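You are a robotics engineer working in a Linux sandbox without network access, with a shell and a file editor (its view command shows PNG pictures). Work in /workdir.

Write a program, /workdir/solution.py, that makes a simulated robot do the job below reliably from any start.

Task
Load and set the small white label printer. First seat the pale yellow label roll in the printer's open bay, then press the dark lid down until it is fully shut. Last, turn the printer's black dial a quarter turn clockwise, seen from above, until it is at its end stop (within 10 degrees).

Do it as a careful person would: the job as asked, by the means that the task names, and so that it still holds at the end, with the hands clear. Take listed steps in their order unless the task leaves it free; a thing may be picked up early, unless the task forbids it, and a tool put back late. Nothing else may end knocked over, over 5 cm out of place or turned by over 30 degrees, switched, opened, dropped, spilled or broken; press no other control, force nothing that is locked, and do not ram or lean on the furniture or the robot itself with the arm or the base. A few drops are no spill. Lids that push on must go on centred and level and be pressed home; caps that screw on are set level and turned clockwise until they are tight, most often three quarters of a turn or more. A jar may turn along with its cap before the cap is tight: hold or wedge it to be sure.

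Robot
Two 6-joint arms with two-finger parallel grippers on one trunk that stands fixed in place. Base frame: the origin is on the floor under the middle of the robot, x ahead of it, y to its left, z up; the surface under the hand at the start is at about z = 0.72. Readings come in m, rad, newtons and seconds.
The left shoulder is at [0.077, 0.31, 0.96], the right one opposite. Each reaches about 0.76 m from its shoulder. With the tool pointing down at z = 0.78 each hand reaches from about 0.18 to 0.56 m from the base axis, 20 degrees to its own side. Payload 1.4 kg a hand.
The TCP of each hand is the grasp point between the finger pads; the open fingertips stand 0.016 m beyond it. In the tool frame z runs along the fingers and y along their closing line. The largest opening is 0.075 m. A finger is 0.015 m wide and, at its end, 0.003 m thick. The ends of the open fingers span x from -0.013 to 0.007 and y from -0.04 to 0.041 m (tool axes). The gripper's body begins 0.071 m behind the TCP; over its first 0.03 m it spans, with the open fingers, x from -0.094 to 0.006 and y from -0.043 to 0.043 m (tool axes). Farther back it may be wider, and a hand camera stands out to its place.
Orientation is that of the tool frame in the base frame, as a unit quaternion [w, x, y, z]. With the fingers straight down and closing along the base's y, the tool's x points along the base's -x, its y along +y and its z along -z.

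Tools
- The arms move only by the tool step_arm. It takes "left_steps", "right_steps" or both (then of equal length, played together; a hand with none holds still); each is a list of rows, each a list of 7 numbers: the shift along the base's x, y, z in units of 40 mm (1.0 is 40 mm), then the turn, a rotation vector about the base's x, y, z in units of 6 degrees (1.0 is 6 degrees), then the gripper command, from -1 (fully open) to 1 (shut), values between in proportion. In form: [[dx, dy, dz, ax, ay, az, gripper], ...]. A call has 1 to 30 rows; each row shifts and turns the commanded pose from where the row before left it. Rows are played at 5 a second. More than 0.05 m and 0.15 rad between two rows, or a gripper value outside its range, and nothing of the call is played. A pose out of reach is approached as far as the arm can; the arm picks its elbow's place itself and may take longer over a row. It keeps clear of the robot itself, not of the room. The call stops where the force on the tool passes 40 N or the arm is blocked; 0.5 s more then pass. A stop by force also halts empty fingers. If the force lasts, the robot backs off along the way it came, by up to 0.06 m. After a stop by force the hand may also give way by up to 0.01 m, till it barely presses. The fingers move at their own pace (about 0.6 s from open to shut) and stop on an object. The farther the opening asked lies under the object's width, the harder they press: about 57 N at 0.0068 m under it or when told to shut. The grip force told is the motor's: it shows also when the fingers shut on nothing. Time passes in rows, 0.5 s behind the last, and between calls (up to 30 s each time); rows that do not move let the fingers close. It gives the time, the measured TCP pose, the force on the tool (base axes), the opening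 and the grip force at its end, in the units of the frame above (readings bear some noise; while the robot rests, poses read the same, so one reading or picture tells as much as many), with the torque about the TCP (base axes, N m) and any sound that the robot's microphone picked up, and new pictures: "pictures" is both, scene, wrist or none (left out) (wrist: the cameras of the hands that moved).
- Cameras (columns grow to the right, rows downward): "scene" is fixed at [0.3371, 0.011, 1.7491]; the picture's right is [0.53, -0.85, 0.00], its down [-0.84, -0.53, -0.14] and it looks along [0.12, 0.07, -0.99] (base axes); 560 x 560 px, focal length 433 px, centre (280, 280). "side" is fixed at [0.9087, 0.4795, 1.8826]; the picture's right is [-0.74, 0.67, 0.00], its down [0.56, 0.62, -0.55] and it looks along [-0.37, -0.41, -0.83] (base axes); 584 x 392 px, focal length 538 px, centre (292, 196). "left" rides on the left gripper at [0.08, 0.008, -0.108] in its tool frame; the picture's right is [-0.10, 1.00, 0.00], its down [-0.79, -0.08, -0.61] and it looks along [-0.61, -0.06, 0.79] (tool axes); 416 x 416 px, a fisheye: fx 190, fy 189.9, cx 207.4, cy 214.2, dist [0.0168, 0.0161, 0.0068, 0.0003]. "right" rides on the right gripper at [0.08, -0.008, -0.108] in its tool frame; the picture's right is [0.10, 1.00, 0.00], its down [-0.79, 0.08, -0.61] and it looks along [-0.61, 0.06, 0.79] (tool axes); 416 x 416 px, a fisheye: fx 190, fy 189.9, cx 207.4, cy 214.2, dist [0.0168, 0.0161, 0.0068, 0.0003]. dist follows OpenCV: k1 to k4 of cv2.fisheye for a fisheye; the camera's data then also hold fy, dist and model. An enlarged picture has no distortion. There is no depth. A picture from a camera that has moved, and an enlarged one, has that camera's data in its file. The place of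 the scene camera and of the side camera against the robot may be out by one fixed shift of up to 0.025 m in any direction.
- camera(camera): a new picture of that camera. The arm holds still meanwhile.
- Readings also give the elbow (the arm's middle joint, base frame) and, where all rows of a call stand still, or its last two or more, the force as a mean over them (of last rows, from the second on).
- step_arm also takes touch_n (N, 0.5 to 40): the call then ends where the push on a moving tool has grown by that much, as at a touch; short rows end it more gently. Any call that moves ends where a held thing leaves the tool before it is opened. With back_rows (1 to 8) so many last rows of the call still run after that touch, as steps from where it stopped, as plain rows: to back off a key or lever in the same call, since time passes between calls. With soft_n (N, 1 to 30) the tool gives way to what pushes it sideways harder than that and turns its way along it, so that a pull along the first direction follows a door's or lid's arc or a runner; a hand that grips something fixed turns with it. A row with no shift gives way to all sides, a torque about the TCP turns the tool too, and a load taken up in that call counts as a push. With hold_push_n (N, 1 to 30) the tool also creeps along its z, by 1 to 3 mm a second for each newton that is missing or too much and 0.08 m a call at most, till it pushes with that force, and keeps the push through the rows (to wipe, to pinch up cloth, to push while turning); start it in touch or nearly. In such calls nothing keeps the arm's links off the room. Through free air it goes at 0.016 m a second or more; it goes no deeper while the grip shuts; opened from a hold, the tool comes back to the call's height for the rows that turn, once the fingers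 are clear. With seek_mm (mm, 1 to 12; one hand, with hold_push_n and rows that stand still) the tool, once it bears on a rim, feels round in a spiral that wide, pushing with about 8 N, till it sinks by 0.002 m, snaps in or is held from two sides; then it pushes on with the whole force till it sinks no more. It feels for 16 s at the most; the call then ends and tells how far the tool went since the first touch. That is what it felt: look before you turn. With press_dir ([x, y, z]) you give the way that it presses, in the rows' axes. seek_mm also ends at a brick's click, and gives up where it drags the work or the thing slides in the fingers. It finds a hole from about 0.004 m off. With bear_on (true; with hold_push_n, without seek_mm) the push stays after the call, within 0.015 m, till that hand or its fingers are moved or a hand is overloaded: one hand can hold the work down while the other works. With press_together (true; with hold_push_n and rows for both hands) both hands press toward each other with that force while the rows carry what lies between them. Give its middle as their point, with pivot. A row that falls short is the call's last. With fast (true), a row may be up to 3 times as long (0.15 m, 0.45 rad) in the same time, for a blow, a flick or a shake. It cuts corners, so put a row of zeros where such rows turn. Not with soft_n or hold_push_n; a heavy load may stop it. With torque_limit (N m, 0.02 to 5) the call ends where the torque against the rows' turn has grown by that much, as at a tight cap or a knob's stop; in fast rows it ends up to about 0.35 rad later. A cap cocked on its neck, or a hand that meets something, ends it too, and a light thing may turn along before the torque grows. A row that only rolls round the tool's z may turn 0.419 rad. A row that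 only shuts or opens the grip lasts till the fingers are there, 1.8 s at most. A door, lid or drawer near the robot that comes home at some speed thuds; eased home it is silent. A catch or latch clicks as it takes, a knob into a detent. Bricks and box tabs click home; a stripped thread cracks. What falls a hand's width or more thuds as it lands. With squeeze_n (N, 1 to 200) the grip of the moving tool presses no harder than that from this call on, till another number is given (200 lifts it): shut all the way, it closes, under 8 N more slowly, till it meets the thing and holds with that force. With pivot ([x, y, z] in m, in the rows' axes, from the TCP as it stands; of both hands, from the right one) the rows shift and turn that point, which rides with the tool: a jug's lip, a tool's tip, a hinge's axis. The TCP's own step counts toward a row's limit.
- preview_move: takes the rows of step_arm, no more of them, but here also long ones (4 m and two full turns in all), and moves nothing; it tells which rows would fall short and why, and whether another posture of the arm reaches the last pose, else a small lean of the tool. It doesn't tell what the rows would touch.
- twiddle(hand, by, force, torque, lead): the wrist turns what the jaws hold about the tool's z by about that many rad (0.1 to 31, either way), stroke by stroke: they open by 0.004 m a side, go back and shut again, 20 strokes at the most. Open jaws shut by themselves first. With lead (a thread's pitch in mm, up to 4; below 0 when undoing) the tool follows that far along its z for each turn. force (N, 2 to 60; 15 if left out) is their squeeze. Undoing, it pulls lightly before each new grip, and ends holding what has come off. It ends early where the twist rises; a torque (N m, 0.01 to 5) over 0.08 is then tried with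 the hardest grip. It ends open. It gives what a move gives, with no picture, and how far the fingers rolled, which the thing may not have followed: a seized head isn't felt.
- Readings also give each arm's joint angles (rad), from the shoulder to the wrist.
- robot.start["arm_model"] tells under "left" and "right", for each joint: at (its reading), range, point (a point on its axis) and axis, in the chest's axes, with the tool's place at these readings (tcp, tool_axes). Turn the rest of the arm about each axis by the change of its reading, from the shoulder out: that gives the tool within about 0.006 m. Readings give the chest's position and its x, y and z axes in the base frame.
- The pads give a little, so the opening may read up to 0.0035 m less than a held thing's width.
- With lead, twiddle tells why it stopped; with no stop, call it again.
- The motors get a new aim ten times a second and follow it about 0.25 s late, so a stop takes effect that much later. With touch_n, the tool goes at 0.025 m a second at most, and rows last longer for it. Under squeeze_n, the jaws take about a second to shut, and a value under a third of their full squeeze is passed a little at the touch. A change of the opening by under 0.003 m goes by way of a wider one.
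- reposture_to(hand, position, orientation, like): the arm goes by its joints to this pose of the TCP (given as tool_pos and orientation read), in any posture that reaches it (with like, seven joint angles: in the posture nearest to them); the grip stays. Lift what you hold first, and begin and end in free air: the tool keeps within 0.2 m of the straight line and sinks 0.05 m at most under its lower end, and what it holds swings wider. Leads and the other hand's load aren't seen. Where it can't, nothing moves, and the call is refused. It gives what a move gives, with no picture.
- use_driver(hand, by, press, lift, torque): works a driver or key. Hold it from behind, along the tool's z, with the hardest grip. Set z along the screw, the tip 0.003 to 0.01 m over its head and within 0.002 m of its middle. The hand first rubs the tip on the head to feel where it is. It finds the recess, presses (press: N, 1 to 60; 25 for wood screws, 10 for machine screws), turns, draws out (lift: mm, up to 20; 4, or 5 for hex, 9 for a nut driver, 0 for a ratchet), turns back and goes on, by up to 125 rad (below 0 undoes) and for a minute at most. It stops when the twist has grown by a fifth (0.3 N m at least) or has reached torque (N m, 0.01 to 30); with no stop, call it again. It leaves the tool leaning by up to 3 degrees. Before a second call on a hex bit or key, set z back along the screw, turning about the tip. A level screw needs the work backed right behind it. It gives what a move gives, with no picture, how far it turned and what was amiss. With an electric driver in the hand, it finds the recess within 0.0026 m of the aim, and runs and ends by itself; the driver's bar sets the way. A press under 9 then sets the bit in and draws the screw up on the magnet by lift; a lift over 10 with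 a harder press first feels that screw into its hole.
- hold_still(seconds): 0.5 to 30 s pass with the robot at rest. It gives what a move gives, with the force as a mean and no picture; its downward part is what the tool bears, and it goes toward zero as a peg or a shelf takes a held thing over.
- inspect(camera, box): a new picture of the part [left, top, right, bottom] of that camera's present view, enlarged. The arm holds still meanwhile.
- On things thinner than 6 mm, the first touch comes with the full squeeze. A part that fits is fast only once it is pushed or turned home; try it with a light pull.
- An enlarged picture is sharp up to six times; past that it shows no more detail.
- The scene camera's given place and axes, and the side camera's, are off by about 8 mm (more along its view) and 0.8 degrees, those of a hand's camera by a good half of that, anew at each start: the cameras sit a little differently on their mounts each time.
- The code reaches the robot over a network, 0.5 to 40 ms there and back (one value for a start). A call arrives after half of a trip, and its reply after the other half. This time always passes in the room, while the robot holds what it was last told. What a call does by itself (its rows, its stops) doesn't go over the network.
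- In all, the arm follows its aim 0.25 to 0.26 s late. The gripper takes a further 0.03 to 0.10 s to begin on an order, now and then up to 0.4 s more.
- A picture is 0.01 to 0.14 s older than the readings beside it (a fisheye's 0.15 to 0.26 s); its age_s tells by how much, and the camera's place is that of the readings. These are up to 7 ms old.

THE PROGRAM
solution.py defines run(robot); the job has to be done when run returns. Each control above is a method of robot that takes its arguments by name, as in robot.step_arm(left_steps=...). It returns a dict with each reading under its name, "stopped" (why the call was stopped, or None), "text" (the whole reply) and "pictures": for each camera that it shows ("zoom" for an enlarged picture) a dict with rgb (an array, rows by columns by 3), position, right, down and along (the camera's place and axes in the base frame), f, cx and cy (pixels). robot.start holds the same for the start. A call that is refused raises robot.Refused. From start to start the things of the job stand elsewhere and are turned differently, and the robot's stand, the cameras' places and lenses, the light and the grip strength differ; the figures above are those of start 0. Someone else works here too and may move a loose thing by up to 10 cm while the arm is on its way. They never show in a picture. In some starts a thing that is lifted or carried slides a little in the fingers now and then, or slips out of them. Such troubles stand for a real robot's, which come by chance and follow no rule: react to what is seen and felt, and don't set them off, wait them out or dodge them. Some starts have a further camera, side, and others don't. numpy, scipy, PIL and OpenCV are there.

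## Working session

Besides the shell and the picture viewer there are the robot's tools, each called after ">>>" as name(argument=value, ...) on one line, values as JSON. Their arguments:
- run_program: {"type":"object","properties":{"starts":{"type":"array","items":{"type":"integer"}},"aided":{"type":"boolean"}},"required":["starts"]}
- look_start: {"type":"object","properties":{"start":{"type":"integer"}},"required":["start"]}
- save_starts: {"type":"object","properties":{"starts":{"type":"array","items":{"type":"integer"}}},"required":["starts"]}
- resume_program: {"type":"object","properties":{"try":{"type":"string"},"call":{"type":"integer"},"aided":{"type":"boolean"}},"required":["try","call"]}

Start 0 reads:
time: 0.0
left_tool_pos: [0.2693, 0.4514, 1.0007]
left_orientation: [-0.001, -0.002, 1.0, 0.007]
left_force: [0.7, -0.3, 0.3]
left_torque: [0.03, 0.02, 0.02]
left_gripper_width: 0.0749
left_grasp_force: 0.0
left_joint angles: [-0.531, 0.086, 0.0, 1.655, 1.396, 1.585, -0.527]
left_elbow: [0.0965, 0.3209, 1.2249]
right_tool_pos: [0.2849, -0.1715, 1.0023]
right_orientation: [-0.002, -0.002, 1.0, 0.003]
right_force: [0.3, 0.1, -0.4]
right_torque: [0.03, -0.01, 0.0]
right_gripper_width: 0.0749
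right_grasp_force: 0.3
right_joint angles: [0.443, 0.101, 0.0, 1.632, 1.408, 1.564, 0.44]
right_elbow: [0.1032, -0.2798, 1.2224]
chest position: [-0.0001, -0.0, 0.96]
chest axes: [[1.0, 0.0002, 0.0], [-0.0002, 1.0, 0.0], [0.0, 0.0, 1.0]]
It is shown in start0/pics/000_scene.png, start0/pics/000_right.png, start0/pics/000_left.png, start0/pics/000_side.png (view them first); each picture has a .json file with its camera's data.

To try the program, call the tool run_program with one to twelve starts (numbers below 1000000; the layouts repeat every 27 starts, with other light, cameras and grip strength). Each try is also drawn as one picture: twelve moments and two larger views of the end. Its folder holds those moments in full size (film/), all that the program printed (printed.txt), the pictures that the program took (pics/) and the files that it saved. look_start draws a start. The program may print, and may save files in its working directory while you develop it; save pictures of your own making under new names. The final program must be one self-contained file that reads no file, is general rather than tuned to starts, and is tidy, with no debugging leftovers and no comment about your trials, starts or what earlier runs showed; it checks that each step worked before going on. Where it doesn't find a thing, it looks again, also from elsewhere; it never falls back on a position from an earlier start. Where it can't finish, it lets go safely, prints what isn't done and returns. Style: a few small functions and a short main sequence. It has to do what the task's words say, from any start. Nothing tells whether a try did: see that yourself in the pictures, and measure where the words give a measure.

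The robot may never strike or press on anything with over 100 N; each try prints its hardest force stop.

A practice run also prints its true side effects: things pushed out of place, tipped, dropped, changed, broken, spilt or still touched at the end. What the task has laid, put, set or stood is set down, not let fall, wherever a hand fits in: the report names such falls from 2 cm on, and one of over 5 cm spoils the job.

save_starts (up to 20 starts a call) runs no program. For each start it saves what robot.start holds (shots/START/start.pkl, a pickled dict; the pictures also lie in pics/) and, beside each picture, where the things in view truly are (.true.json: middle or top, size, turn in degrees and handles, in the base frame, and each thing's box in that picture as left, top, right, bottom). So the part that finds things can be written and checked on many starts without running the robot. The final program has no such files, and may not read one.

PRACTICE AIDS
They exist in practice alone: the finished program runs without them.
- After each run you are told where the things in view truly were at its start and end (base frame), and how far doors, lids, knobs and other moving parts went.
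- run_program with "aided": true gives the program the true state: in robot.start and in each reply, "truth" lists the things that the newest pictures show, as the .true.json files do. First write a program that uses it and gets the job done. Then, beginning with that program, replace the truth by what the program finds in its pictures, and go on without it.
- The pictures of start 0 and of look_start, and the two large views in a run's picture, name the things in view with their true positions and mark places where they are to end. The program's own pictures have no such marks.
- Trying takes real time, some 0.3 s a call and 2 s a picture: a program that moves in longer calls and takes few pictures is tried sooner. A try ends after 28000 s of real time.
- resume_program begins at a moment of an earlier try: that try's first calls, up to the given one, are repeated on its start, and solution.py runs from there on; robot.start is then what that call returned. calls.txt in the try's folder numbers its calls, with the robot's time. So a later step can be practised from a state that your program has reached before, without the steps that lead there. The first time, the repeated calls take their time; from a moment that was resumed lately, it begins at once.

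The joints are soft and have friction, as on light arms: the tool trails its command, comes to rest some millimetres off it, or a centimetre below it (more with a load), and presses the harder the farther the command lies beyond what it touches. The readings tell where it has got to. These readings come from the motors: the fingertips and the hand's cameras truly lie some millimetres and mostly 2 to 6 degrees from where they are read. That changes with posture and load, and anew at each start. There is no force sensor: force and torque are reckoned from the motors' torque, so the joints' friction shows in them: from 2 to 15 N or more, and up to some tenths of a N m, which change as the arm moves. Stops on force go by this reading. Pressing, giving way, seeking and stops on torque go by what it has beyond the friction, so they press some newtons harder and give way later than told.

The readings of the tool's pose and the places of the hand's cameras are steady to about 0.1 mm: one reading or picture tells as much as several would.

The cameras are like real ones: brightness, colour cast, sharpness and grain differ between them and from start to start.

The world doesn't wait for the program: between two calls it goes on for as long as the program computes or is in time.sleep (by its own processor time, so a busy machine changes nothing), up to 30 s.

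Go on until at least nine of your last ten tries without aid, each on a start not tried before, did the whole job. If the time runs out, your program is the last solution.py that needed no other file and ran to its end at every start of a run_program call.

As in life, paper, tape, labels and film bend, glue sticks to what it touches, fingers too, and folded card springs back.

```bash
cd /workdir; ls -laR . | head -50; cat start0/pics/*.json | head -150
```

```text
.:
total 16
drwxr-xr-x  4 agent agent 4096 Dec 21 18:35 .
drwxr-xr-x 22 root  root  4096 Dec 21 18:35 ..
drwxr-xr-x  2 agent agent 4096 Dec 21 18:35 pics
drwxr-xr-x  3 agent agent 4096 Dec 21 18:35 start0

./pics:
total 8
drwxr-xr-x 2 agent agent 4096 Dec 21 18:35 .
drwxr-xr-x 4 agent agent 4096 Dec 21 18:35 ..

./start0:
total 12
drwxr-xr-x 3 agent agent 4096 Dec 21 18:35 .
drwxr-xr-x 4 agent agent 4096 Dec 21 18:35 ..
drwxr-xr-x 2 agent agent 4096 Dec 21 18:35 pics

./start0/pics:
total 1292
drwxr-xr-x 2 agent agent   4096 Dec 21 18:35 .
drwxr-xr-x 3 agent agent   4096 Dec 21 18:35 ..
-rw-r--r-- 1 agent agent    271 Jan  1  1970 000_left.json
-rw-r--r-- 1 agent agent 239864 Jan  1  1970 000_left.png
-rw-r--r-- 1 agent agent    271 Jan  1  1970 000_right.json
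-rw-r--r-- 1 agent agent 240593 Jan  1  1970 000_right.png
-rw-r--r-- 1 agent agent    197 Jan  1  1970 000_scene.json
-rw-r--r-- 1 agent agent 460285 Jan  1  1970 000_scene.png
-rw-r--r-- 1 agent agent    198 Jan  1  1970 000_side.json
-rw-r--r-- 1 agent agent 348224 Jan  1  1970 000_side.png
{"position": [0.1897, 0.4565, 1.1094], "right": [0.093, 0.9956, 0.014], "down": [0.7892, -0.0823, 0.6085], "along": [0.607, -0.0455, -0.7934], "f": 190.0, "cx": 207.4, "cy": 214.2, "fy": 189.9, "dist": [0.0168, 0.0161, 0.0068, 0.0003], "model": "fisheye", "age_s": 0.188}{"position": [0.2046, -0.1804, 1.1097], "right": [-0.1006, 0.9949, 0.0063], "down": [0.7892, 0.076, 0.6095], "along": [0.6059, 0.0663, -0.7928], "f": 190.0, "cx": 207.4, "cy": 214.2, "fy": 189.9, "dist": [0.0168, 0.0161, 0.0068, 0.0003], "model": "fisheye", "age_s": 0.2}{"position": [0.3371, 0.011, 1.7491], "right": [0.5303, -0.8478, 0.0], "down": [-0.8396, -0.5252, -0.1385], "along": [0.1174, 0.0734, -0.9904], "f": 432.7, "cx": 280.0, "cy": 280.0, "age_s": 0.046}{"position": [0.9087, 0.4795, 1.8826], "right": [-0.7448, 0.6673, 0.0], "down": [0.5562, 0.6208, -0.5525], "along": [-0.3687, -0.4115, -0.8335], "f": 538.5, "cx": 292.0, "cy": 196.0, "age_s": 0.027}
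```

View /workdir/start0/pics/000_scene.png

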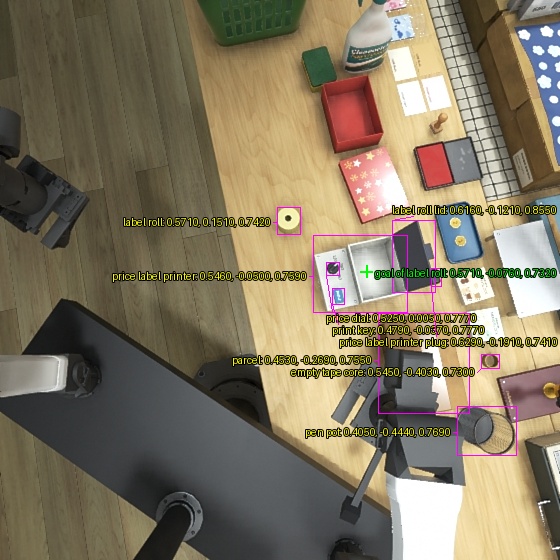

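View /workdir/start0/pics/000_right.png

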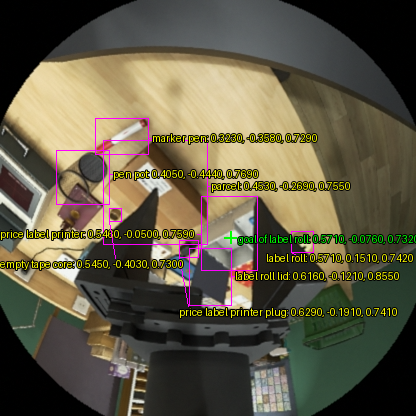

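View /workdir/start0/pics/000_left.png

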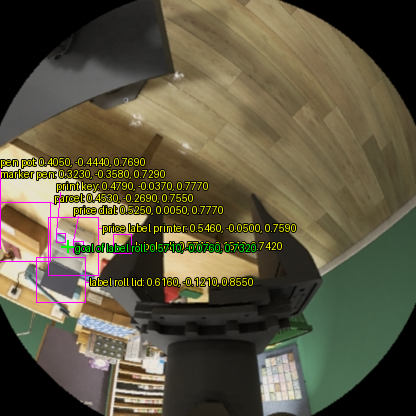

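View /workdir/start0/pics/000_side.png

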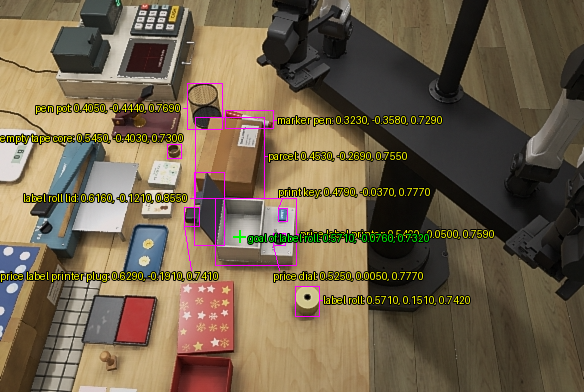

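>>> save_starts(starts=[0,1,2,3,4,5,6,7,8,9,10,11,12,13,14,15,16,17,18,19])

```text
shots/0: start.pkl, pics/000_scene.true.json, pics/000_right.true.json, pics/000_left.true.json, pics/000_side.true.json
shots/1: start.pkl, pics/000_scene.true.json, pics/000_right.true.json, pics/000_left.true.json, pics/000_side.true.json
shots/2: start.pkl, pics/000_scene.true.json, pics/000_right.true.json, pics/000_left.true.json, pics/000_side.true.json
shots/3: start.pkl, pics/000_scene.true.json, pics/000_right.true.json, pics/000_left.true.json, pics/000_side.true.json
shots/4: start.pkl, pics/000_scene.true.json, pics/000_right.true.json, pics/000_left.true.json, pics/000_side.true.json
shots/5: start.pkl, pics/000_scene.true.json, pics/000_right.true.json, pics/000_left.true.json, pics/000_side.true.json
shots/6: start.pkl, pics/000_scene.true.json, pics/000_right.true.json, pics/000_left.true.json, pics/000_side.true.json
shots/7: start.pkl, pics/000_scene.true.json, pics/000_right.true.json, pics/000_left.true.json, pics/000_side.true.json
shots/8: start.pkl, pics/000_scene.true.json, pics/000_right.true.json, pics/000_left.true.json, pics/000_side.true.json
shots/9: start.pkl, pics/000_scene.true.json, pics/000_right.true.json, pics/000_left.true.json, pics/000_side.true.json
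shots/10: start.pkl, pics/000_scene.true.json, pics/000_right.true.json, pics/000_left.true.json, pics/000_side.true.json
shots/11: start.pkl, pics/000_scene.true.json, pics/000_right.true.json, pics/000_left.true.json, pics/000_side.true.json
shots/12: start.pkl, pics/000_scene.true.json, pics/000_right.true.json, pics/000_left.true.json, pics/000_side.true.json
shots/13: start.pkl, pics/000_scene.true.json, pics/000_right.true.json, pics/000_left.true.json, pics/000_side.true.json
shots/14: start.pkl, pics/000_scene.true.json, pics/000_right.true.json, pics/000_left.true.json, pics/000_side.true.json
shots/15: start.pkl, pics/000_scene.true.json, pics/000_right.true.json, pics/000_left.true.json, pics/000_side.true.json
shots/16: start.pkl, pics/000_scene.true.json, pics/000_right.true.json, pics/000_left.true.json, pics/000_side.true.json
shots/17: start.pkl, pics/000_scene.true.json, pics/000_right.true.json, pics/000_left.true.json, pics/000_side.true.json
shots/18: start.pkl, pics/000_scene.true.json, pics/000_right.true.json, pics/000_left.true.json, pics/000_side.true.json
shots/19: start.pkl, pics/000_scene.true.json, pics/000_right.true.json, pics/000_left.true.json, pics/000_side.true.json
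```

```bash
cd /workdir; nproc; free -g; python3 -c "import sys,cv2,scipy,numpy;print(sys.version,cv2.__version__,scipy.__version__,numpy.__version__)"; pip list 2>/dev/null | head -50
```

```text
2
               total        used        free      shared  buff/cache   available
Mem:               3           0           3           0           0           3
Swap:              0           0           0
3.13.15 (main, Aug  5 2026, 12:25:43) [GCC 15.3.0] 4.12.0 1.16.1 2.3.5
```

>>> save_starts(starts=[20,21,22,23,24,25,26,27,28,29,30,31,32,33,34,35,36,37,38,39])

```text
shots/20: start.pkl, pics/000_scene.true.json, pics/000_right.true.json, pics/000_left.true.json, pics/000_side.true.json
shots/21: start.pkl, pics/000_scene.true.json, pics/000_right.true.json, pics/000_left.true.json, pics/000_side.true.json
shots/22: start.pkl, pics/000_scene.true.json, pics/000_right.true.json, pics/000_left.true.json, pics/000_side.true.json
shots/23: start.pkl, pics/000_scene.true.json, pics/000_right.true.json, pics/000_left.true.json, pics/000_side.true.json
shots/24: start.pkl, pics/000_scene.true.json, pics/000_right.true.json, pics/000_left.true.json, pics/000_side.true.json
shots/25: start.pkl, pics/000_scene.true.json, pics/000_right.true.json, pics/000_left.true.json, pics/000_side.true.json
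shots/26: start.pkl, pics/000_scene.true.json, pics/000_right.true.json, pics/000_left.true.json, pics/000_side.true.json
shots/27: start.pkl, pics/000_scene.true.json, pics/000_right.true.json, pics/000_left.true.json, pics/000_side.true.json
shots/28: start.pkl, pics/000_scene.true.json, pics/000_right.true.json, pics/000_left.true.json, pics/000_side.true.json
shots/29: start.pkl, pics/000_scene.true.json, pics/000_right.true.json, pics/000_left.true.json, pics/000_side.true.json
shots/30: start.pkl, pics/000_scene.true.json, pics/000_right.true.json, pics/000_left.true.json, pics/000_side.true.json
shots/31: start.pkl, pics/000_scene.true.json, pics/000_right.true.json, pics/000_left.true.json, pics/000_side.true.json
shots/32: start.pkl, pics/000_scene.true.json, pics/000_right.true.json, pics/000_left.true.json, pics/000_side.true.json
shots/33: start.pkl, pics/000_scene.true.json, pics/000_right.true.json, pics/000_left.true.json, pics/000_side.true.json
shots/34: start.pkl, pics/000_scene.true.json, pics/000_right.true.json, pics/000_left.true.json, pics/000_side.true.json
shots/35: start.pkl, pics/000_scene.true.json, pics/000_right.true.json, pics/000_left.true.json, pics/000_side.true.json
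shots/36: start.pkl, pics/000_scene.true.json, pics/000_right.true.json, pics/000_left.true.json, pics/000_side.true.json
shots/37: start.pkl, pics/000_scene.true.json, pics/000_right.true.json, pics/000_left.true.json, pics/000_side.true.json
shots/38: start.pkl, pics/000_scene.true.json, pics/000_right.true.json, pics/000_left.true.json, pics/000_side.true.json
shots/39: start.pkl, pics/000_scene.true.json, pics/000_right.true.json, pics/000_left.true.json, pics/000_side.true.json
```

```bash
cd /workdir; ls -R shots/0; cat shots/0/pics/000_scene.true.json; echo; python3 -c "
import pickle
d=pickle.load(open('shots/0/start.pkl','rb'))
for k,v in d.items():
    if k=='pictures':
        for c,p in v.items(): print(c,{a:(b if a!='rgb' else b.shape) for a,b in p.items()})
    else: print(k,':',v)
"
```

```text
shots/0:
pics
start.pkl

shots/0/pics:
000_left.json
000_left.png
000_left.true.json
000_right.json
000_right.png
000_right.true.json
000_scene.json
000_scene.png
000_scene.true.json
000_side.json
000_side.png
000_side.true.json
{"time_s": 0.0, "things": [{"name": "label roll", "centre": [0.571, 0.151, 0.742], "size": [0.052, 0.052, 0.045], "yaw": 135.0, "tilt": 0, "foot_top_z": [0.72, 0.765], "box": [277, 207, 300, 234]}, {"name": "label roll bay", "top": [0.571, -0.076, 0.732], "size": [0.12, 0.09], "yaw": -135.0}, {"name": "label roll lid", "centre": [0.616, -0.121, 0.855], "handles": [[0.631, -0.135, 0.891]], "moves": "turns", "axis": [0.71, 0.71, 0.0], "pivot": [0.653, -0.066, 0.802], "now": 105.0, "shut_open": [0.0, 105.0], "box": [392, 220, 435, 292]}, {"name": "price dial", "centre": [0.525, 0.005, 0.777], "handles": [[0.525, 0.005, 0.784]], "moves": "turns", "axis": [0.0, 0.0, -1.0], "pivot": [0.525, 0.005, 0.77], "now": -30.0, "shut_open": [-60.0, 60.0],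 "box": [326, 262, 339, 275]}, {"name": "parcel", "centre": [0.453, -0.269, 0.755], "size": [0.2, 0.14, 0.07], "yaw": -138.0, "tilt": 0, "foot_top_z": [0.72, 0.79], "box": [378, 313, 469, 413]}, {"name": "print key", "centre": [0.479, -0.037, 0.777], "handles": [[0.479, -0.037, 0.781]], "moves": "slides", "axis": [0.0, 0.0, -1.0], "now": -0.0, "shut_open": [0.0, 0.002], "box": [332, 288, 344, 304]}, {"name": "marker pen", "centre": [0.323, -0.358, 0.729], "size": [0.135, 0.02, 0.018], "yaw": -60.0, "tilt": 0, "foot_top_z": [0.72, 0.738]}, {"name": "price label printer", "centre": [0.546, -0.05, 0.759], "size": [0.13, 0.173, 0.078], "yaw": -135.0, "tilt": 0, "foot_top_z": [0.72, 0.798], "box": [313, 235, 407, 312]}, {"name": "pen pot", "centre": [0.405, -0.444, 0.769], "size": [0.08, 0.08, 0.098], "yaw": -135.0, "tilt": 0, "foot_top_z": [0.72, 0.818], "box": [457, 406, 516, 455]}, {"name": "price label printer plug", "centre": [0.629, -0.191, 0.741], "size": [0.036, 0.04, 0.043], "yaw": -135.0, "tilt": 0, "foot_top_z": [0.72, 0.763], "box": [431, 268, 441, 286]}, {"name": "empty tape core", "centre": [0.545, -0.403, 0.73], "size": [0.032, 0.032, 0.02], "yaw": -135.0, "tilt": 0, "foot_top_z": [0.72, 0.74], "box": [481, 354, 499, 368]}]}
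stopped : None
text : time: 0.0
left_tool_pos: [0.2693, 0.4514, 1.0007]
left_orientation: [-0.001, -0.002, 1.0, 0.007]
left_force: [0.7, -0.3, 0.3]
left_torque: [0.03, 0.02, 0.02]
left_gripper_width: 0.0749
left_grasp_force: 0.0
left_joint angles: [-0.531, 0.086, 0.0, 1.655, 1.396, 1.585, -0.527]
left_elbow: [0.0965, 0.3209, 1.2249]
right_tool_pos: [0.2849, -0.1715, 1.0023]
right_orientation: [-0.002, -0.002, 1.0, 0.003]
right_force: [0.3, 0.1, -0.4]
right_torque: [0.03, -0.01, 0.0]
right_gripper_width: 0.0749
right_grasp_force: 0.3
right_joint angles: [0.443, 0.101, 0.0, 1.632, 1.408, 1.564, 0.44]
right_elbow: [0.1032, -0.2798, 1.2224]
chest position: [-0.0001, -0.0, 0.96]
chest axes: [[1.0, 0.0002, 0.0], [-0.0002, 1.0, 0.0], [0.0, 0.0, 1.0]]
time : 0.0
left_tool_pos : [0.2693, 0.4514, 1.0007]
left_orientation : [-0.001, -0.002, 1.0, 0.007]
left_force : [0.7, -0.3, 0.3]
left_torque : [0.03, 0.02, 0.02]
left_gripper_width : 0.0749
left_grasp_force : 0.0
left_joint angles : [-0.531, 0.086, 0.0, 1.655, 1.396, 1.585, -0.527]
left_elbow : [0.0965, 0.3209, 1.2249]
right_tool_pos : [0.2849, -0.1715, 1.0023]
right_orientation : [-0.002, -0.002, 1.0, 0.003]
right_force : [0.3, 0.1, -0.4]
right_torque : [0.03, -0.01, 0.0]
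right_gripper_width : 0.0749
right_grasp_force : 0.3
right_joint angles : [0.443, 0.101, 0.0, 1.632, 1.408, 1.564, 0.44]
right_elbow : [0.1032, -0.2798, 1.2224]
chest position : [-0.0001, -0.0, 0.96]
chest axes : [[1.0, 0.0002, 0.0], [-0.0002, 1.0, 0.0], [0.0, 0.0, 1.0]]
scene {'position': array([0.3371, 0.011 , 1.7491]), 'right': array([ 0.5303, -0.8478,  0.    ]), 'down': array([-0.8396, -0.5252, -0.1385]), 'along': array([ 0.1174,  0.0734, -0.9904]), 'f': 432.7, 'cx': 280.0, 'cy': 280.0, 'age_s': 0.046, 'rgb': (560, 560, 3)}
right {'position': array([ 0.2046, -0.1804,  1.1097]), 'right': array([-0.1006,  0.9949,  0.0063]), 'down': array([0.7892, 0.076 , 0.6095]), 'along': array([ 0.6059,  0.0663, -0.7928]), 'f': 190.0, 'cx': 207.4, 'cy': 214.2, 'fy': 189.9, 'dist': array([0.0168, 0.0161, 0.0068, 0.0003]), 'model': 'fisheye', 'age_s': 0.2, 'rgb': (416, 416, 3)}
left {'position': array([0.1897, 0.4565, 1.1094]), 'right': array([0.093 , 0.9956, 0.014 ]), 'down': array([ 0.7892, -0.0823,  0.6085]), 'along': array([ 0.607 , -0.0455, -0.7934]), 'f': 190.0, 'cx': 207.4, 'cy': 214.2, 'fy': 189.9, 'dist': array([0.0168, 0.0161, 0.0068, 0.0003]), 'model': 'fisheye', 'age_s': 0.188, 'rgb': (416, 416, 3)}
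side {'position': array([0.9087, 0.4795, 1.8826]), 'right': array([-0.7448,  0.6673,  0.    ]), 'down': array([ 0.5562,  0.6208, -0.5525]), 'along': array([-0.3687, -0.4115, -0.8335]), 'f': 538.5, 'cx': 292.0, 'cy': 196.0, 'age_s': 0.027, 'rgb': (392, 584, 3)}
arm_model : {'left': {'at': [-0.53128, 0.085, 0.0, 1.65544, 1.39644, 1.58406, -0.52761], 'range': [[-2.58309, 3.01942], [-1.53589, 2.05949], [0.0, 0.0], [0.03491, 3.05433], [-1.53589, 1.53589], [0.03491, 3.10669], [-2.05949, 2.05949]], 'point': [[0.06, 0.3, -0.0409], [0.0773, 0.3101, 0.0], [0.0773, 0.3101, 0.0], [0.0966, 0.3215, 0.263], [0.3135, 0.4489, 0.2808], [0.3479, 0.4691, 0.207], [0.3137, 0.4496, 0.1715]], 'axis': [[0.0, 0.0, -1.0], [-0.5066, 0.8622, 0.0], [0.0, 0.0, 0.0], [-0.5066, 0.8622, 0.0], [-0.5066, 0.8622, 0.0], [0.8622, 0.5066, 0.0049], [0.0025, -0.0139, 0.9999]], 'slides': [False, False, False, False, False, False, False], 'tcp': [0.2694, 0.4513, 0.0407], 'tool_axes': [[-1.0, -0.0036, 0.0025], [-0.0036, 0.9999, 0.0139], [-0.0025, 0.0139, -0.9999]]}, 'right': {'at': [0.44244, 0.10158, 0.0, 1.63118, 1.40935, 1.56434, 0.44], 'range': [[-2.58309, 3.01942], [-1.53589, 2.05949], [0.0, 0.0], [0.03491, 3.05433], [-1.53589, 1.53589], [0.03491, 3.10669], [-2.05949, 2.05949]], 'point': [[0.06, -0.3, -0.0409], [0.0781, -0.2914, 0.0], [0.0781, -0.2914, 0.0], [0.1023, -0.28, 0.2626], [0.3295, -0.1723, 0.2823], [0.3652, -0.1554, 0.2083], [0.3294, -0.1721, 0.173]], 'axis': [[0.0, 0.0, 1.0], [-0.4282, 0.9037, 0.0], [0.0, 0.0, 0.0], [-0.4282, 0.9037, 0.0], [-0.4282, 0.9037, 0.0], [-0.9037, -0.4282, 0.0005], [-0.0032, 0.0056, -1.0]], 'slides': [False, False, False, False, False, False, False], 'tcp': [0.2849, -0.1715, 0.0422], 'tool_axes': [[-1.0, -0.0026, 0.0032], [-0.0026, 1.0, 0.0056], [-0.0032, 0.0056, -1.0]]}}
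```

```bash
cd /workdir; cat > tab.py <<'E'
import json,pickle,glob,sys,numpy as np
def things(s):
    T={}
    for f in sorted(glob.glob(f'shots/{s}/pics/*.true.json')):
        for t in json.load(open(f))['things']:
            T.setdefault(t['name'],t)
    return T
if __name__=='__main__':
  for s in range(40):
    d=pickle.load(open(f'shots/{s}/start.pkl','rb'))
    T=things(s)
    g=lambda n,k:T.get(n,{}).get(k)
    print(s,list(d['pictures'].keys())[-1],'roll',g('label roll','centre'),g('label roll','size'),g('label roll','tilt'),'prn',g('price label printer','centre'),g('price label printer','size'),g('price label printer','yaw'),'bay',g('label roll bay','size'),'lid',g('label roll lid','now'),'dial',g('price dial','now'),g('price dial','shut_open'))
  for s in range(40):
    d=pickle.load(open(f'shots/{s}/start.pkl','rb'))
    T=things(s)
    print(s,d['left_tool_pos'],d['right_tool_pos'],d['chest position'],d['pictures']['scene']['position'],d['pictures']['scene']['f'],d['pictures']['scene']['rgb'].shape,[n for n in T if 'label' not in n and 'price' not in n and 'key' not in n])
E
python3 tab.py
```

```text
0 side roll [0.571, 0.151, 0.742] [0.052, 0.052, 0.045] 0 prn [0.546, -0.05, 0.759] [0.13, 0.173, 0.078] -135.0 bay [0.12, 0.09] lid 105.0 dial -30.0 [-60.0, 60.0]
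1 side roll [0.577, 0.112, 0.742] [0.052, 0.052, 0.045] 0 prn [0.546, -0.05, 0.759] [0.13, 0.173, 0.078] -135.0 bay [0.12, 0.09] lid 105.0 dial -30.0 [-60.0, 60.0]
2 side roll [0.705, 0.166, 0.742] [0.052, 0.052, 0.045] 0 prn [0.581, -0.015, 0.759] [0.13, 0.173, 0.078] -135.0 bay [0.12, 0.09] lid 105.0 dial -30.0 [-60.0, 60.0]
3 side roll [0.614, 0.219, 0.742] [0.052, 0.052, 0.045] 0 prn [0.546, -0.05, 0.759] [0.13, 0.173, 0.078] -135.0 bay [0.12, 0.09] lid 105.0 dial -30.0 [-60.0, 60.0]
4 side roll [0.567, 0.134, 0.742] [0.052, 0.052, 0.045] 0 prn [0.546, -0.121, 0.759] [0.13, 0.173, 0.078] -135.0 bay [0.12, 0.09] lid 105.0 dial -30.0 [-60.0, 60.0]
5 side roll [0.596, 0.19, 0.742] [0.052, 0.052, 0.045] 0 prn [0.546, -0.05, 0.759] [0.13, 0.173, 0.078] -135.0 bay [0.12, 0.09] lid 105.0 dial -30.0 [-60.0, 60.0]
6 side roll [0.531, 0.1, 0.742] [0.052, 0.052, 0.045] 0 prn [0.51, -0.086, 0.759] [0.13, 0.173, 0.078] -135.0 bay [0.12, 0.09] lid 105.0 dial -30.0 [-60.0, 60.0]
7 side roll [0.516, 0.17, 0.742] [0.052, 0.052, 0.045] 0 prn [0.51, -0.015, 0.759] [0.13, 0.173, 0.078] -135.0 bay [0.12, 0.09] lid 105.0 dial -30.0 [-60.0, 60.0]
8 side roll [0.642, 0.243, 0.742] [0.052, 0.052, 0.045] 0 prn [0.546, -0.05, 0.759] [0.13, 0.173, 0.078] -135.0 bay [0.12, 0.09] lid 105.0 dial -30.0 [-60.0, 60.0]
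9 side roll [0.527, 0.053, 0.742] [0.052, 0.052, 0.045] 0 prn [0.581, -0.086, 0.759] [0.13, 0.173, 0.078] -135.0 bay [0.12, 0.09] lid 105.0 dial -30.0 [-60.0, 60.0]
10 side roll [0.588, 0.148, 0.742] [0.052, 0.052, 0.045] 0 prn [0.475, -0.051, 0.759] [0.13, 0.173, 0.078] -135.0 bay [0.12, 0.09] lid 105.0 dial -30.0 [-60.0, 60.0]
11 side roll [0.564, 0.233, 0.742] [0.052, 0.052, 0.045] 0 prn [0.546, -0.05, 0.759] [0.13, 0.173, 0.078] -135.0 bay [0.12, 0.09] lid 105.0 dial -30.0 [-60.0, 60.0]
12 side roll [0.567, 0.236, 0.742] [0.052, 0.052, 0.045] 0 prn [0.546, -0.051, 0.759] [0.13, 0.173, 0.078] -135.0 bay [0.12, 0.09] lid 105.0 dial -30.0 [-60.0, 60.0]
13 side roll [0.575, 0.072, 0.742] [0.052, 0.052, 0.045] 0 prn [0.546, -0.05, 0.759] [0.13, 0.173, 0.078] -135.0 bay [0.12, 0.09] lid 105.0 dial -30.0 [-60.0, 60.0]
14 side roll [0.537, 0.145, 0.742] [0.052, 0.052, 0.045] 0 prn [0.475, -0.05, 0.759] [0.13, 0.173, 0.078] -135.0 bay [0.12, 0.09] lid 105.0 dial -30.0 [-60.0, 60.0]
15 side roll [0.584, 0.157, 0.742] [0.052, 0.052, 0.045] 0 prn [0.546, 0.02, 0.759] [0.13, 0.173, 0.078] -135.0 bay [0.12, 0.09] lid 105.0 dial -30.0 [-60.0, 60.0]
16 side roll [0.438, 0.117, 0.742] [0.052, 0.052, 0.045] 0 prn [0.51, -0.086, 0.759] [0.13, 0.173, 0.078] -135.0 bay [0.12, 0.09] lid 105.0 dial -30.0 [-60.0, 60.0]
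17 side roll [0.591, 0.181, 0.742] [0.052, 0.052, 0.045] 0 prn [0.546, -0.05, 0.759] [0.13, 0.173, 0.078] -135.0 bay [0.12, 0.09] lid 105.0 dial -30.0 [-60.0, 60.0]
18 side roll [0.602, 0.199, 0.742] [0.052, 0.052, 0.045] 0 prn [0.546, -0.05, 0.759] [0.13, 0.173, 0.078] -135.0 bay [0.12, 0.09] lid 105.0 dial -30.0 [-60.0, 60.0]
19 side roll [0.623, 0.114, 0.742] [0.052, 0.052, 0.045] 0 prn [0.581, -0.015, 0.759] [0.13, 0.173, 0.078] -135.0 bay [0.12, 0.09] lid 105.0 dial -30.0 [-60.0, 60.0]
20 side roll [0.616, 0.223, 0.742] [0.052, 0.052, 0.045] 0 prn [0.51, -0.015, 0.759] [0.13, 0.173, 0.078] -135.0 bay [0.12, 0.09] lid 105.0 dial -30.0 [-60.0, 60.0]
21 side roll [0.585, 0.254, 0.742] [0.052, 0.052, 0.045] 0 prn [0.546, -0.05, 0.759] [0.13, 0.173, 0.078] -135.0 bay [0.12, 0.09] lid 105.0 dial -30.0 [-60.0, 60.0]
22 side roll [0.58, 0.282, 0.742] [0.052, 0.052, 0.045] 0 prn [0.546, 0.02, 0.759] [0.13, 0.173, 0.078] -135.0 bay [0.12, 0.09] lid 105.0 dial -30.0 [-60.0, 60.0]
23 side roll [0.657, 0.214, 0.742] [0.052, 0.052, 0.045] 0 prn [0.51, -0.015, 0.759] [0.13, 0.173, 0.078] -135.0 bay [0.12, 0.09] lid 105.0 dial -30.0 [-60.0, 60.0]
24 side roll [0.59, 0.122, 0.742] [0.052, 0.052, 0.045] 0 prn [0.51, -0.086, 0.759] [0.13, 0.173, 0.078] -135.0 bay [0.12, 0.09] lid 105.0 dial -30.0 [-60.0, 60.0]
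25 side roll [0.496, 0.258, 0.742] [0.052, 0.052, 0.045] 0 prn [0.51, -0.015, 0.759] [0.13, 0.173, 0.078] -135.0 bay [0.12, 0.09] lid 105.0 dial -30.0 [-60.0, 60.0]
26 side roll [0.573, 0.204, 0.742] [0.052, 0.052, 0.045] 0 prn [0.475, -0.05, 0.759] [0.13, 0.173, 0.078] -135.0 bay [0.12, 0.09] lid 105.0 dial -30.0 [-60.0, 60.0]
27 side roll [0.571, 0.151, 0.742] [0.052, 0.052, 0.045] 0 prn [0.546, -0.05, 0.759] [0.13, 0.173, 0.078] -135.0 bay [0.12, 0.09] lid 105.0 dial -30.0 [-60.0, 60.0]
28 side roll [0.577, 0.112, 0.742] [0.052, 0.052, 0.045] 0 prn [0.546, -0.05, 0.759] [0.13, 0.173, 0.078] -135.0 bay [0.12, 0.09] lid 105.0 dial -30.0 [-60.0, 60.0]
29 side roll [0.705, 0.166, 0.742] [0.052, 0.052, 0.045] 0 prn [0.581, -0.015, 0.759] [0.13, 0.173, 0.078] -135.0 bay [0.12, 0.09] lid 105.0 dial -30.0 [-60.0, 60.0]
30 side roll [0.614, 0.219, 0.742] [0.052, 0.052, 0.045] 0 prn [0.546, -0.05, 0.759] [0.13, 0.173, 0.078] -135.0 bay [0.12, 0.09] lid 105.0 dial -30.0 [-60.0, 60.0]
31 side roll [0.567, 0.134, 0.742] [0.052, 0.052, 0.045] 0 prn [0.546, -0.121, 0.759] [0.13, 0.173, 0.078] -135.0 bay [0.12, 0.09] lid 105.0 dial -30.0 [-60.0, 60.0]
32 side roll [0.596, 0.19, 0.742] [0.052, 0.052, 0.045] 0 prn [0.546, -0.05, 0.759] [0.13, 0.173, 0.078] -135.0 bay [0.12, 0.09] lid 105.0 dial -30.0 [-60.0, 60.0]
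33 side roll [0.531, 0.1, 0.742] [0.052, 0.052, 0.045] 0 prn [0.51, -0.086, 0.759] [0.13, 0.173, 0.078] -135.0 bay [0.12, 0.09] lid 105.0 dial -30.0 [-60.0, 60.0]
34 side roll [0.516, 0.17, 0.742] [0.052, 0.052, 0.045] 0 prn [0.51, -0.015, 0.759] [0.13, 0.173, 0.078] -135.0 bay [0.12, 0.09] lid 105.0 dial -30.0 [-60.0, 60.0]
35 side roll [0.642, 0.243, 0.742] [0.052, 0.052, 0.045] 0 prn [0.546, -0.05, 0.759] [0.13, 0.173, 0.078] -135.0 bay [0.12, 0.09] lid 105.0 dial -30.0 [-60.0, 60.0]
36 side roll [0.527, 0.053, 0.742] [0.052, 0.052, 0.045] 0 prn [0.581, -0.086, 0.759] [0.13, 0.173, 0.078] -135.0 bay [0.12, 0.09] lid 105.0 dial -30.0 [-60.0, 60.0]
37 side roll [0.588, 0.148, 0.742] [0.052, 0.052, 0.045] 0 prn [0.475, -0.05, 0.759] [0.13, 0.173, 0.078] -135.0 bay [0.12, 0.09] lid 105.0 dial -30.0 [-60.0, 60.0]
38 side roll [0.564, 0.233, 0.742] [0.052, 0.052, 0.045] 0 prn [0.546, -0.05, 0.759] [0.13, 0.173, 0.078] -135.0 bay [0.12, 0.09] lid 105.0 dial -30.0 [-60.0, 60.0]
39 side roll [0.567, 0.236, 0.742] [0.052, 0.052, 0.045] 0 prn [0.546, -0.05, 0.759] [0.13, 0.173, 0.078] -135.0 bay [0.12, 0.09] lid 105.0 dial -30.0 [-60.0, 60.0]
0 [0.2693, 0.4514, 1.0007] [0.2849, -0.1715, 1.0023] [-0.0001, -0.0, 0.96] [0.3371 0.011  1.7491] 432.7 (560, 560, 3) ['parcel', 'marker pen', 'pen pot', 'empty tape core']
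1 [0.2709, 0.4483, 1.0004] [0.2892, -0.1645, 1.0024] [0.0001, -0.0001, 0.96] [0.4759 0.0405 1.7398] 491.5 (560, 560, 3) ['parcel', 'marker pen', 'pen pot', 'empty tape core']
2 [0.2933, 0.1588, 1.0028] [0.3028, -0.1335, 1.0021] [-0.0002, 0.0, 0.9602] [0.6612 0.3218 1.9693] 769.3 (560, 560, 3) ['parcel', 'marker pen', 'pen pot']
3 [0.2669, 0.4555, 1.0003] [0.2944, -0.1549, 1.0022] [0.0, 0.0, 0.96] [0.5917 0.3117 1.6957] 709.5 (560, 560, 3) ['parcel', 'marker pen', 'pen pot', 'empty tape core']
4 [0.2836, 0.428, 0.9988] [0.284, -0.1753, 1.0024] [0.0001, -0.0002, 0.96] [0.3705 0.1604 1.7438] 665.6 (560, 560, 3) ['parcel', 'marker pen', 'pen pot']
5 [0.268, 0.4529, 0.9995] [0.2977, -0.15, 1.0025] [0.0, -0.0002, 0.9601] [0.2746 0.1738 1.7351] 738.9 (560, 560, 3) ['parcel', 'marker pen', 'pen pot', 'empty tape core']
6 [0.2819, 0.4367, 1.0198] [0.327, -0.2213, 1.0026] [-0.0001, -0.0001, 0.9599] [ 0.1423 -0.0734  1.7114] 494.1 (560, 560, 3) ['parcel', 'marker pen', 'pen pot', 'empty tape core', 'memo block']
7 [0.2604, 0.462, 1.0004] [0.3042, -0.1461, 1.0059] [-0.0001, 0.0001, 0.9601] [0.2871 0.2461 1.7139] 769.3 (560, 560, 3) ['parcel', 'marker pen', 'pen pot', 'empty tape core', 'memo block']
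8 [0.2674, 0.4603, 0.9996] [0.3076, -0.1304, 1.0023] [0.0, -0.0001, 0.9602] [0.137  0.268  1.6854] 729.7 (560, 560, 3) ['parcel', 'marker pen', 'pen pot']
9 [0.2816, 0.436, 0.9997] [0.2989, -0.1485, 1.0243] [-0.0, -0.0002, 0.96] [0.6238 0.0677 1.7263] 704.0 (560, 560, 3) ['parcel', 'marker pen', 'pen pot']
10 [0.2713, 0.4499, 1.0213] [0.3087, -0.1239, 1.0027] [-0.0, -0.0003, 0.9599] [0.579  0.3392 1.6624] 744.7 (560, 560, 3) ['parcel', 'marker pen', 'pen pot', 'memo block', 'empty tape core']
11 [0.2687, 0.4595, 1.0013] [0.2925, -0.1574, 1.002] [0.0, 0.0, 0.96] [0.237  0.1051 1.7331] 500.1 (560, 560, 3) ['parcel', 'marker pen', 'pen pot', 'empty tape core']
12 [0.2657, 0.4556, 0.9997] [0.2571, -0.0897, 1.003] [-0.0, -0.0001, 0.9599] [0.4518 0.5324 2.0171] 769.3 (560, 560, 3) ['parcel', 'marker pen', 'pen pot']
13 [0.2731, 0.4456, 1.0014] [0.2922, -0.1594, 1.0025] [0.0001, 0.0, 0.96] [0.1893 0.0793 1.7291] 514.5 (560, 560, 3) ['parcel', 'marker pen', 'pen pot', 'empty tape core']
14 [0.2713, 0.4498, 0.9988] [0.2944, -0.1536, 1.002] [0.0001, 0.0, 0.9599] [0.1029 0.1202 1.6895] 530.0 (560, 560, 3) ['parcel', 'marker pen', 'pen pot', 'empty tape core', 'memo block']
15 [0.2541, 0.4747, 1.0014] [0.3059, -0.1426, 1.0059] [0.0, -0.0, 0.9601] [ 0.6312 -0.0107  1.68  ] 769.3 (560, 560, 3) ['parcel', 'marker pen', 'pen pot', 'empty tape core', 'memo block']
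16 [0.281, 0.4361, 0.9996] [0.2948, -0.1544, 1.0023] [-0.0001, 0.0, 0.9599] [ 0.456  -0.0073  1.7334] 498.9 (560, 560, 3) ['parcel', 'marker pen', 'pen pot', 'empty tape core']
17 [0.2695, 0.4529, 1.0279] [0.3026, -0.1349, 1.0026] [0.0002, 0.0001, 0.9599] [0.202  0.2473 1.7055] 769.3 (560, 560, 3) ['parcel', 'marker pen', 'pen pot']
18 [0.2678, 0.4538, 0.9994] [0.299, -0.1453, 1.0026] [-0.0001, -0.0002, 0.96] [0.1046 0.0089 1.6838] 497.1 (560, 560, 3) ['parcel', 'marker pen', 'pen pot', 'empty tape core']
19 [0.2631, 0.4595, 1.0211] [0.2546, -0.1004, 1.0265] [-0.0, -0.0, 0.9599] [0.3002 0.3019 1.7253] 769.3 (560, 560, 3) ['parcel', 'marker pen', 'pen pot']
20 [0.2596, 0.4691, 1.0008] [0.2998, -0.1549, 1.0058] [0.0001, -0.0, 0.9601] [0.6179 0.0606 1.6908] 609.8 (560, 560, 3) ['parcel', 'marker pen', 'pen pot', 'empty tape core', 'memo block']
21 [0.265, 0.4575, 1.0256] [0.3085, -0.1279, 1.0025] [0.0002, -0.0001, 0.96] [0.4035 0.2378 1.7404] 670.9 (560, 560, 3) ['parcel', 'marker pen', 'pen pot']
22 [0.2471, 0.4807, 1.0013] [0.2638, -0.0662, 1.0027] [-0.0, 0.0002, 0.9601] [0.3196 0.2879 1.7234] 724.6 (560, 560, 3) ['parcel', 'marker pen', 'pen pot']
23 [0.2586, 0.4666, 1.001] [0.3119, -0.1211, 1.0022] [0.0, 0.0001, 0.9599] [0.2884 0.3087 1.707 ] 722.2 (560, 560, 3) ['parcel', 'marker pen', 'pen pot', 'empty tape core', 'memo block']
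24 [0.2809, 0.4359, 1.0018] [0.3259, -0.2215, 1.0025] [-0.0, 0.0001, 0.96] [0.6125 0.0708 1.7021] 535.3 (560, 560, 3) ['parcel', 'marker pen', 'pen pot', 'empty tape core', 'memo block']
25 [0.258, 0.471, 1.0009] [0.2612, -0.0798, 1.0026] [0.0, 0.0001, 0.9601] [0.4202 0.0408 1.7254] 488.9 (560, 560, 3) ['parcel', 'marker pen', 'pen pot']
26 [0.2708, 0.4557, 1.0013] [0.294, -0.1596, 1.0026] [-0.0001, 0.0001, 0.9599] [0.2746 0.05   1.718 ] 469.5 (560, 560, 3) ['parcel', 'marker pen', 'pen pot', 'empty tape core', 'memo block']
27 [0.2691, 0.4513, 1.0008] [0.2955, -0.1609, 1.005] [0.0001, -0.0, 0.9599] [0.2095 0.3049 1.7008] 769.3 (560, 560, 3) ['parcel', 'marker pen', 'pen pot', 'empty tape core']
28 [0.304, 0.1354, 1.0029] [0.3053, -0.1314, 1.0028] [0.0001, -0.0001, 0.9599] [0.6651 0.0631 1.6137] 769.3 (560, 560, 3) ['parcel', 'marker pen', 'pen pot']
29 [0.3038, 0.1372, 1.0028] [0.2537, -0.0947, 1.0025] [-0.0001, -0.0001, 0.96] [0.4833 0.1766 1.6563] 702.6 (560, 560, 3) ['parcel', 'marker pen', 'pen pot']
30 [0.2671, 0.4555, 1.0] [0.2944, -0.1544, 1.0023] [-0.0001, 0.0001, 0.96] [0.4261 0.0439 1.7425] 545.5 (560, 560, 3) ['parcel', 'marker pen', 'pen pot', 'empty tape core']
31 [0.2855, 0.4288, 0.9993] [0.3013, -0.151, 1.0058] [0.0, -0.0001, 0.9599] [ 0.4685 -0.0597  1.7424] 474.4 (560, 560, 3) ['parcel', 'marker pen']
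32 [0.2681, 0.453, 0.9998] [0.3023, -0.14, 1.0025] [-0.0001, 0.0, 0.9599] [0.1619 0.0842 1.7119] 506.1 (560, 560, 3) ['parcel', 'marker pen', 'pen pot', 'empty tape core']
33 [0.2813, 0.4363, 0.9996] [0.2938, -0.1574, 1.0265] [-0.0, 0.0002, 0.96] [0.4729 0.2634 1.7071] 769.3 (560, 560, 3) ['parcel', 'marker pen', 'pen pot']
34 [0.2606, 0.4623, 1.0001] [0.2485, -0.1107, 1.0284] [0.0001, -0.0001, 0.9598] [0.276  0.2553 1.7141] 769.3 (560, 560, 3) ['parcel', 'marker pen', 'pen pot']
35 [0.2672, 0.4601, 0.9999] [0.2896, -0.1627, 1.0017] [-0.0, -0.0001, 0.96] [0.095  0.062  1.6819] 769.3 (560, 560, 3) ['parcel', 'marker pen', 'pen pot', 'empty tape core']
36 [0.2809, 0.4355, 1.0003] [0.2859, -0.1696, 1.0017] [-0.0001, 0.0, 0.9601] [0.4832 0.0101 1.7599] 637.5 (560, 560, 3) ['parcel', 'marker pen', 'pen pot']
37 [0.2717, 0.45, 1.0009] [0.3042, -0.1372, 1.0028] [0.0001, -0.0001, 0.9601] [0.2387 0.0028 1.7054] 477.7 (560, 560, 3) ['parcel', 'marker pen', 'pen pot', 'memo block', 'empty tape core']
38 [0.2661, 0.4553, 1.0001] [0.2914, -0.1598, 1.0018] [0.0, -0.0001, 0.9599] [0.5087 0.2857 1.7169] 730.7 (560, 560, 3) ['parcel', 'marker pen', 'pen pot', 'empty tape core']
39 [0.2673, 0.4584, 1.0006] [0.2993, -0.1461, 1.0028] [0.0, -0.0001, 0.96] [0.2431 0.2605 1.72  ] 675.3 (560, 560, 3) ['parcel', 'marker pen', 'pen pot', 'empty tape core']
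```

```bash
cd /workdir; mkdir -p v; cat > mont.py <<'E'
import sys,pickle,numpy as np,cv2
def montage(ims,cols,path,size=None):
    ims=[cv2.resize(i,size,interpolation=cv2.INTER_AREA) if size else i for i in ims]
    h=max(i.shape[0] for i in ims);w=max(i.shape[1] for i in ims)
    rows=(len(ims)+cols-1)//cols
    M=np.zeros((rows*h,cols*w,3),np.uint8)
    for k,i in enumerate(ims):
        M[k//cols*h:k//cols*h+i.shape[0],k%cols*w:k%cols*w+i.shape[1]]=i
    cv2.imwrite(path,M[...,::-1])
if __name__=='__main__':
    for n,rg in enumerate([range(0,9),range(9,18),range(18,27)]):
        ims=[]
        for s in rg:
            d=pickle.load(open(f'shots/{s}/start.pkl','rb'))
            im=d['pictures']['scene']['rgb'].copy()
            cv2.putText(im,str(s),(5,25),0,0.9,(255,0,255),2)
            ims.append(im)
        montage(ims,3,f'v/scenes{n}.png')
E
python3 mont.py
```

```text
(no output)
```

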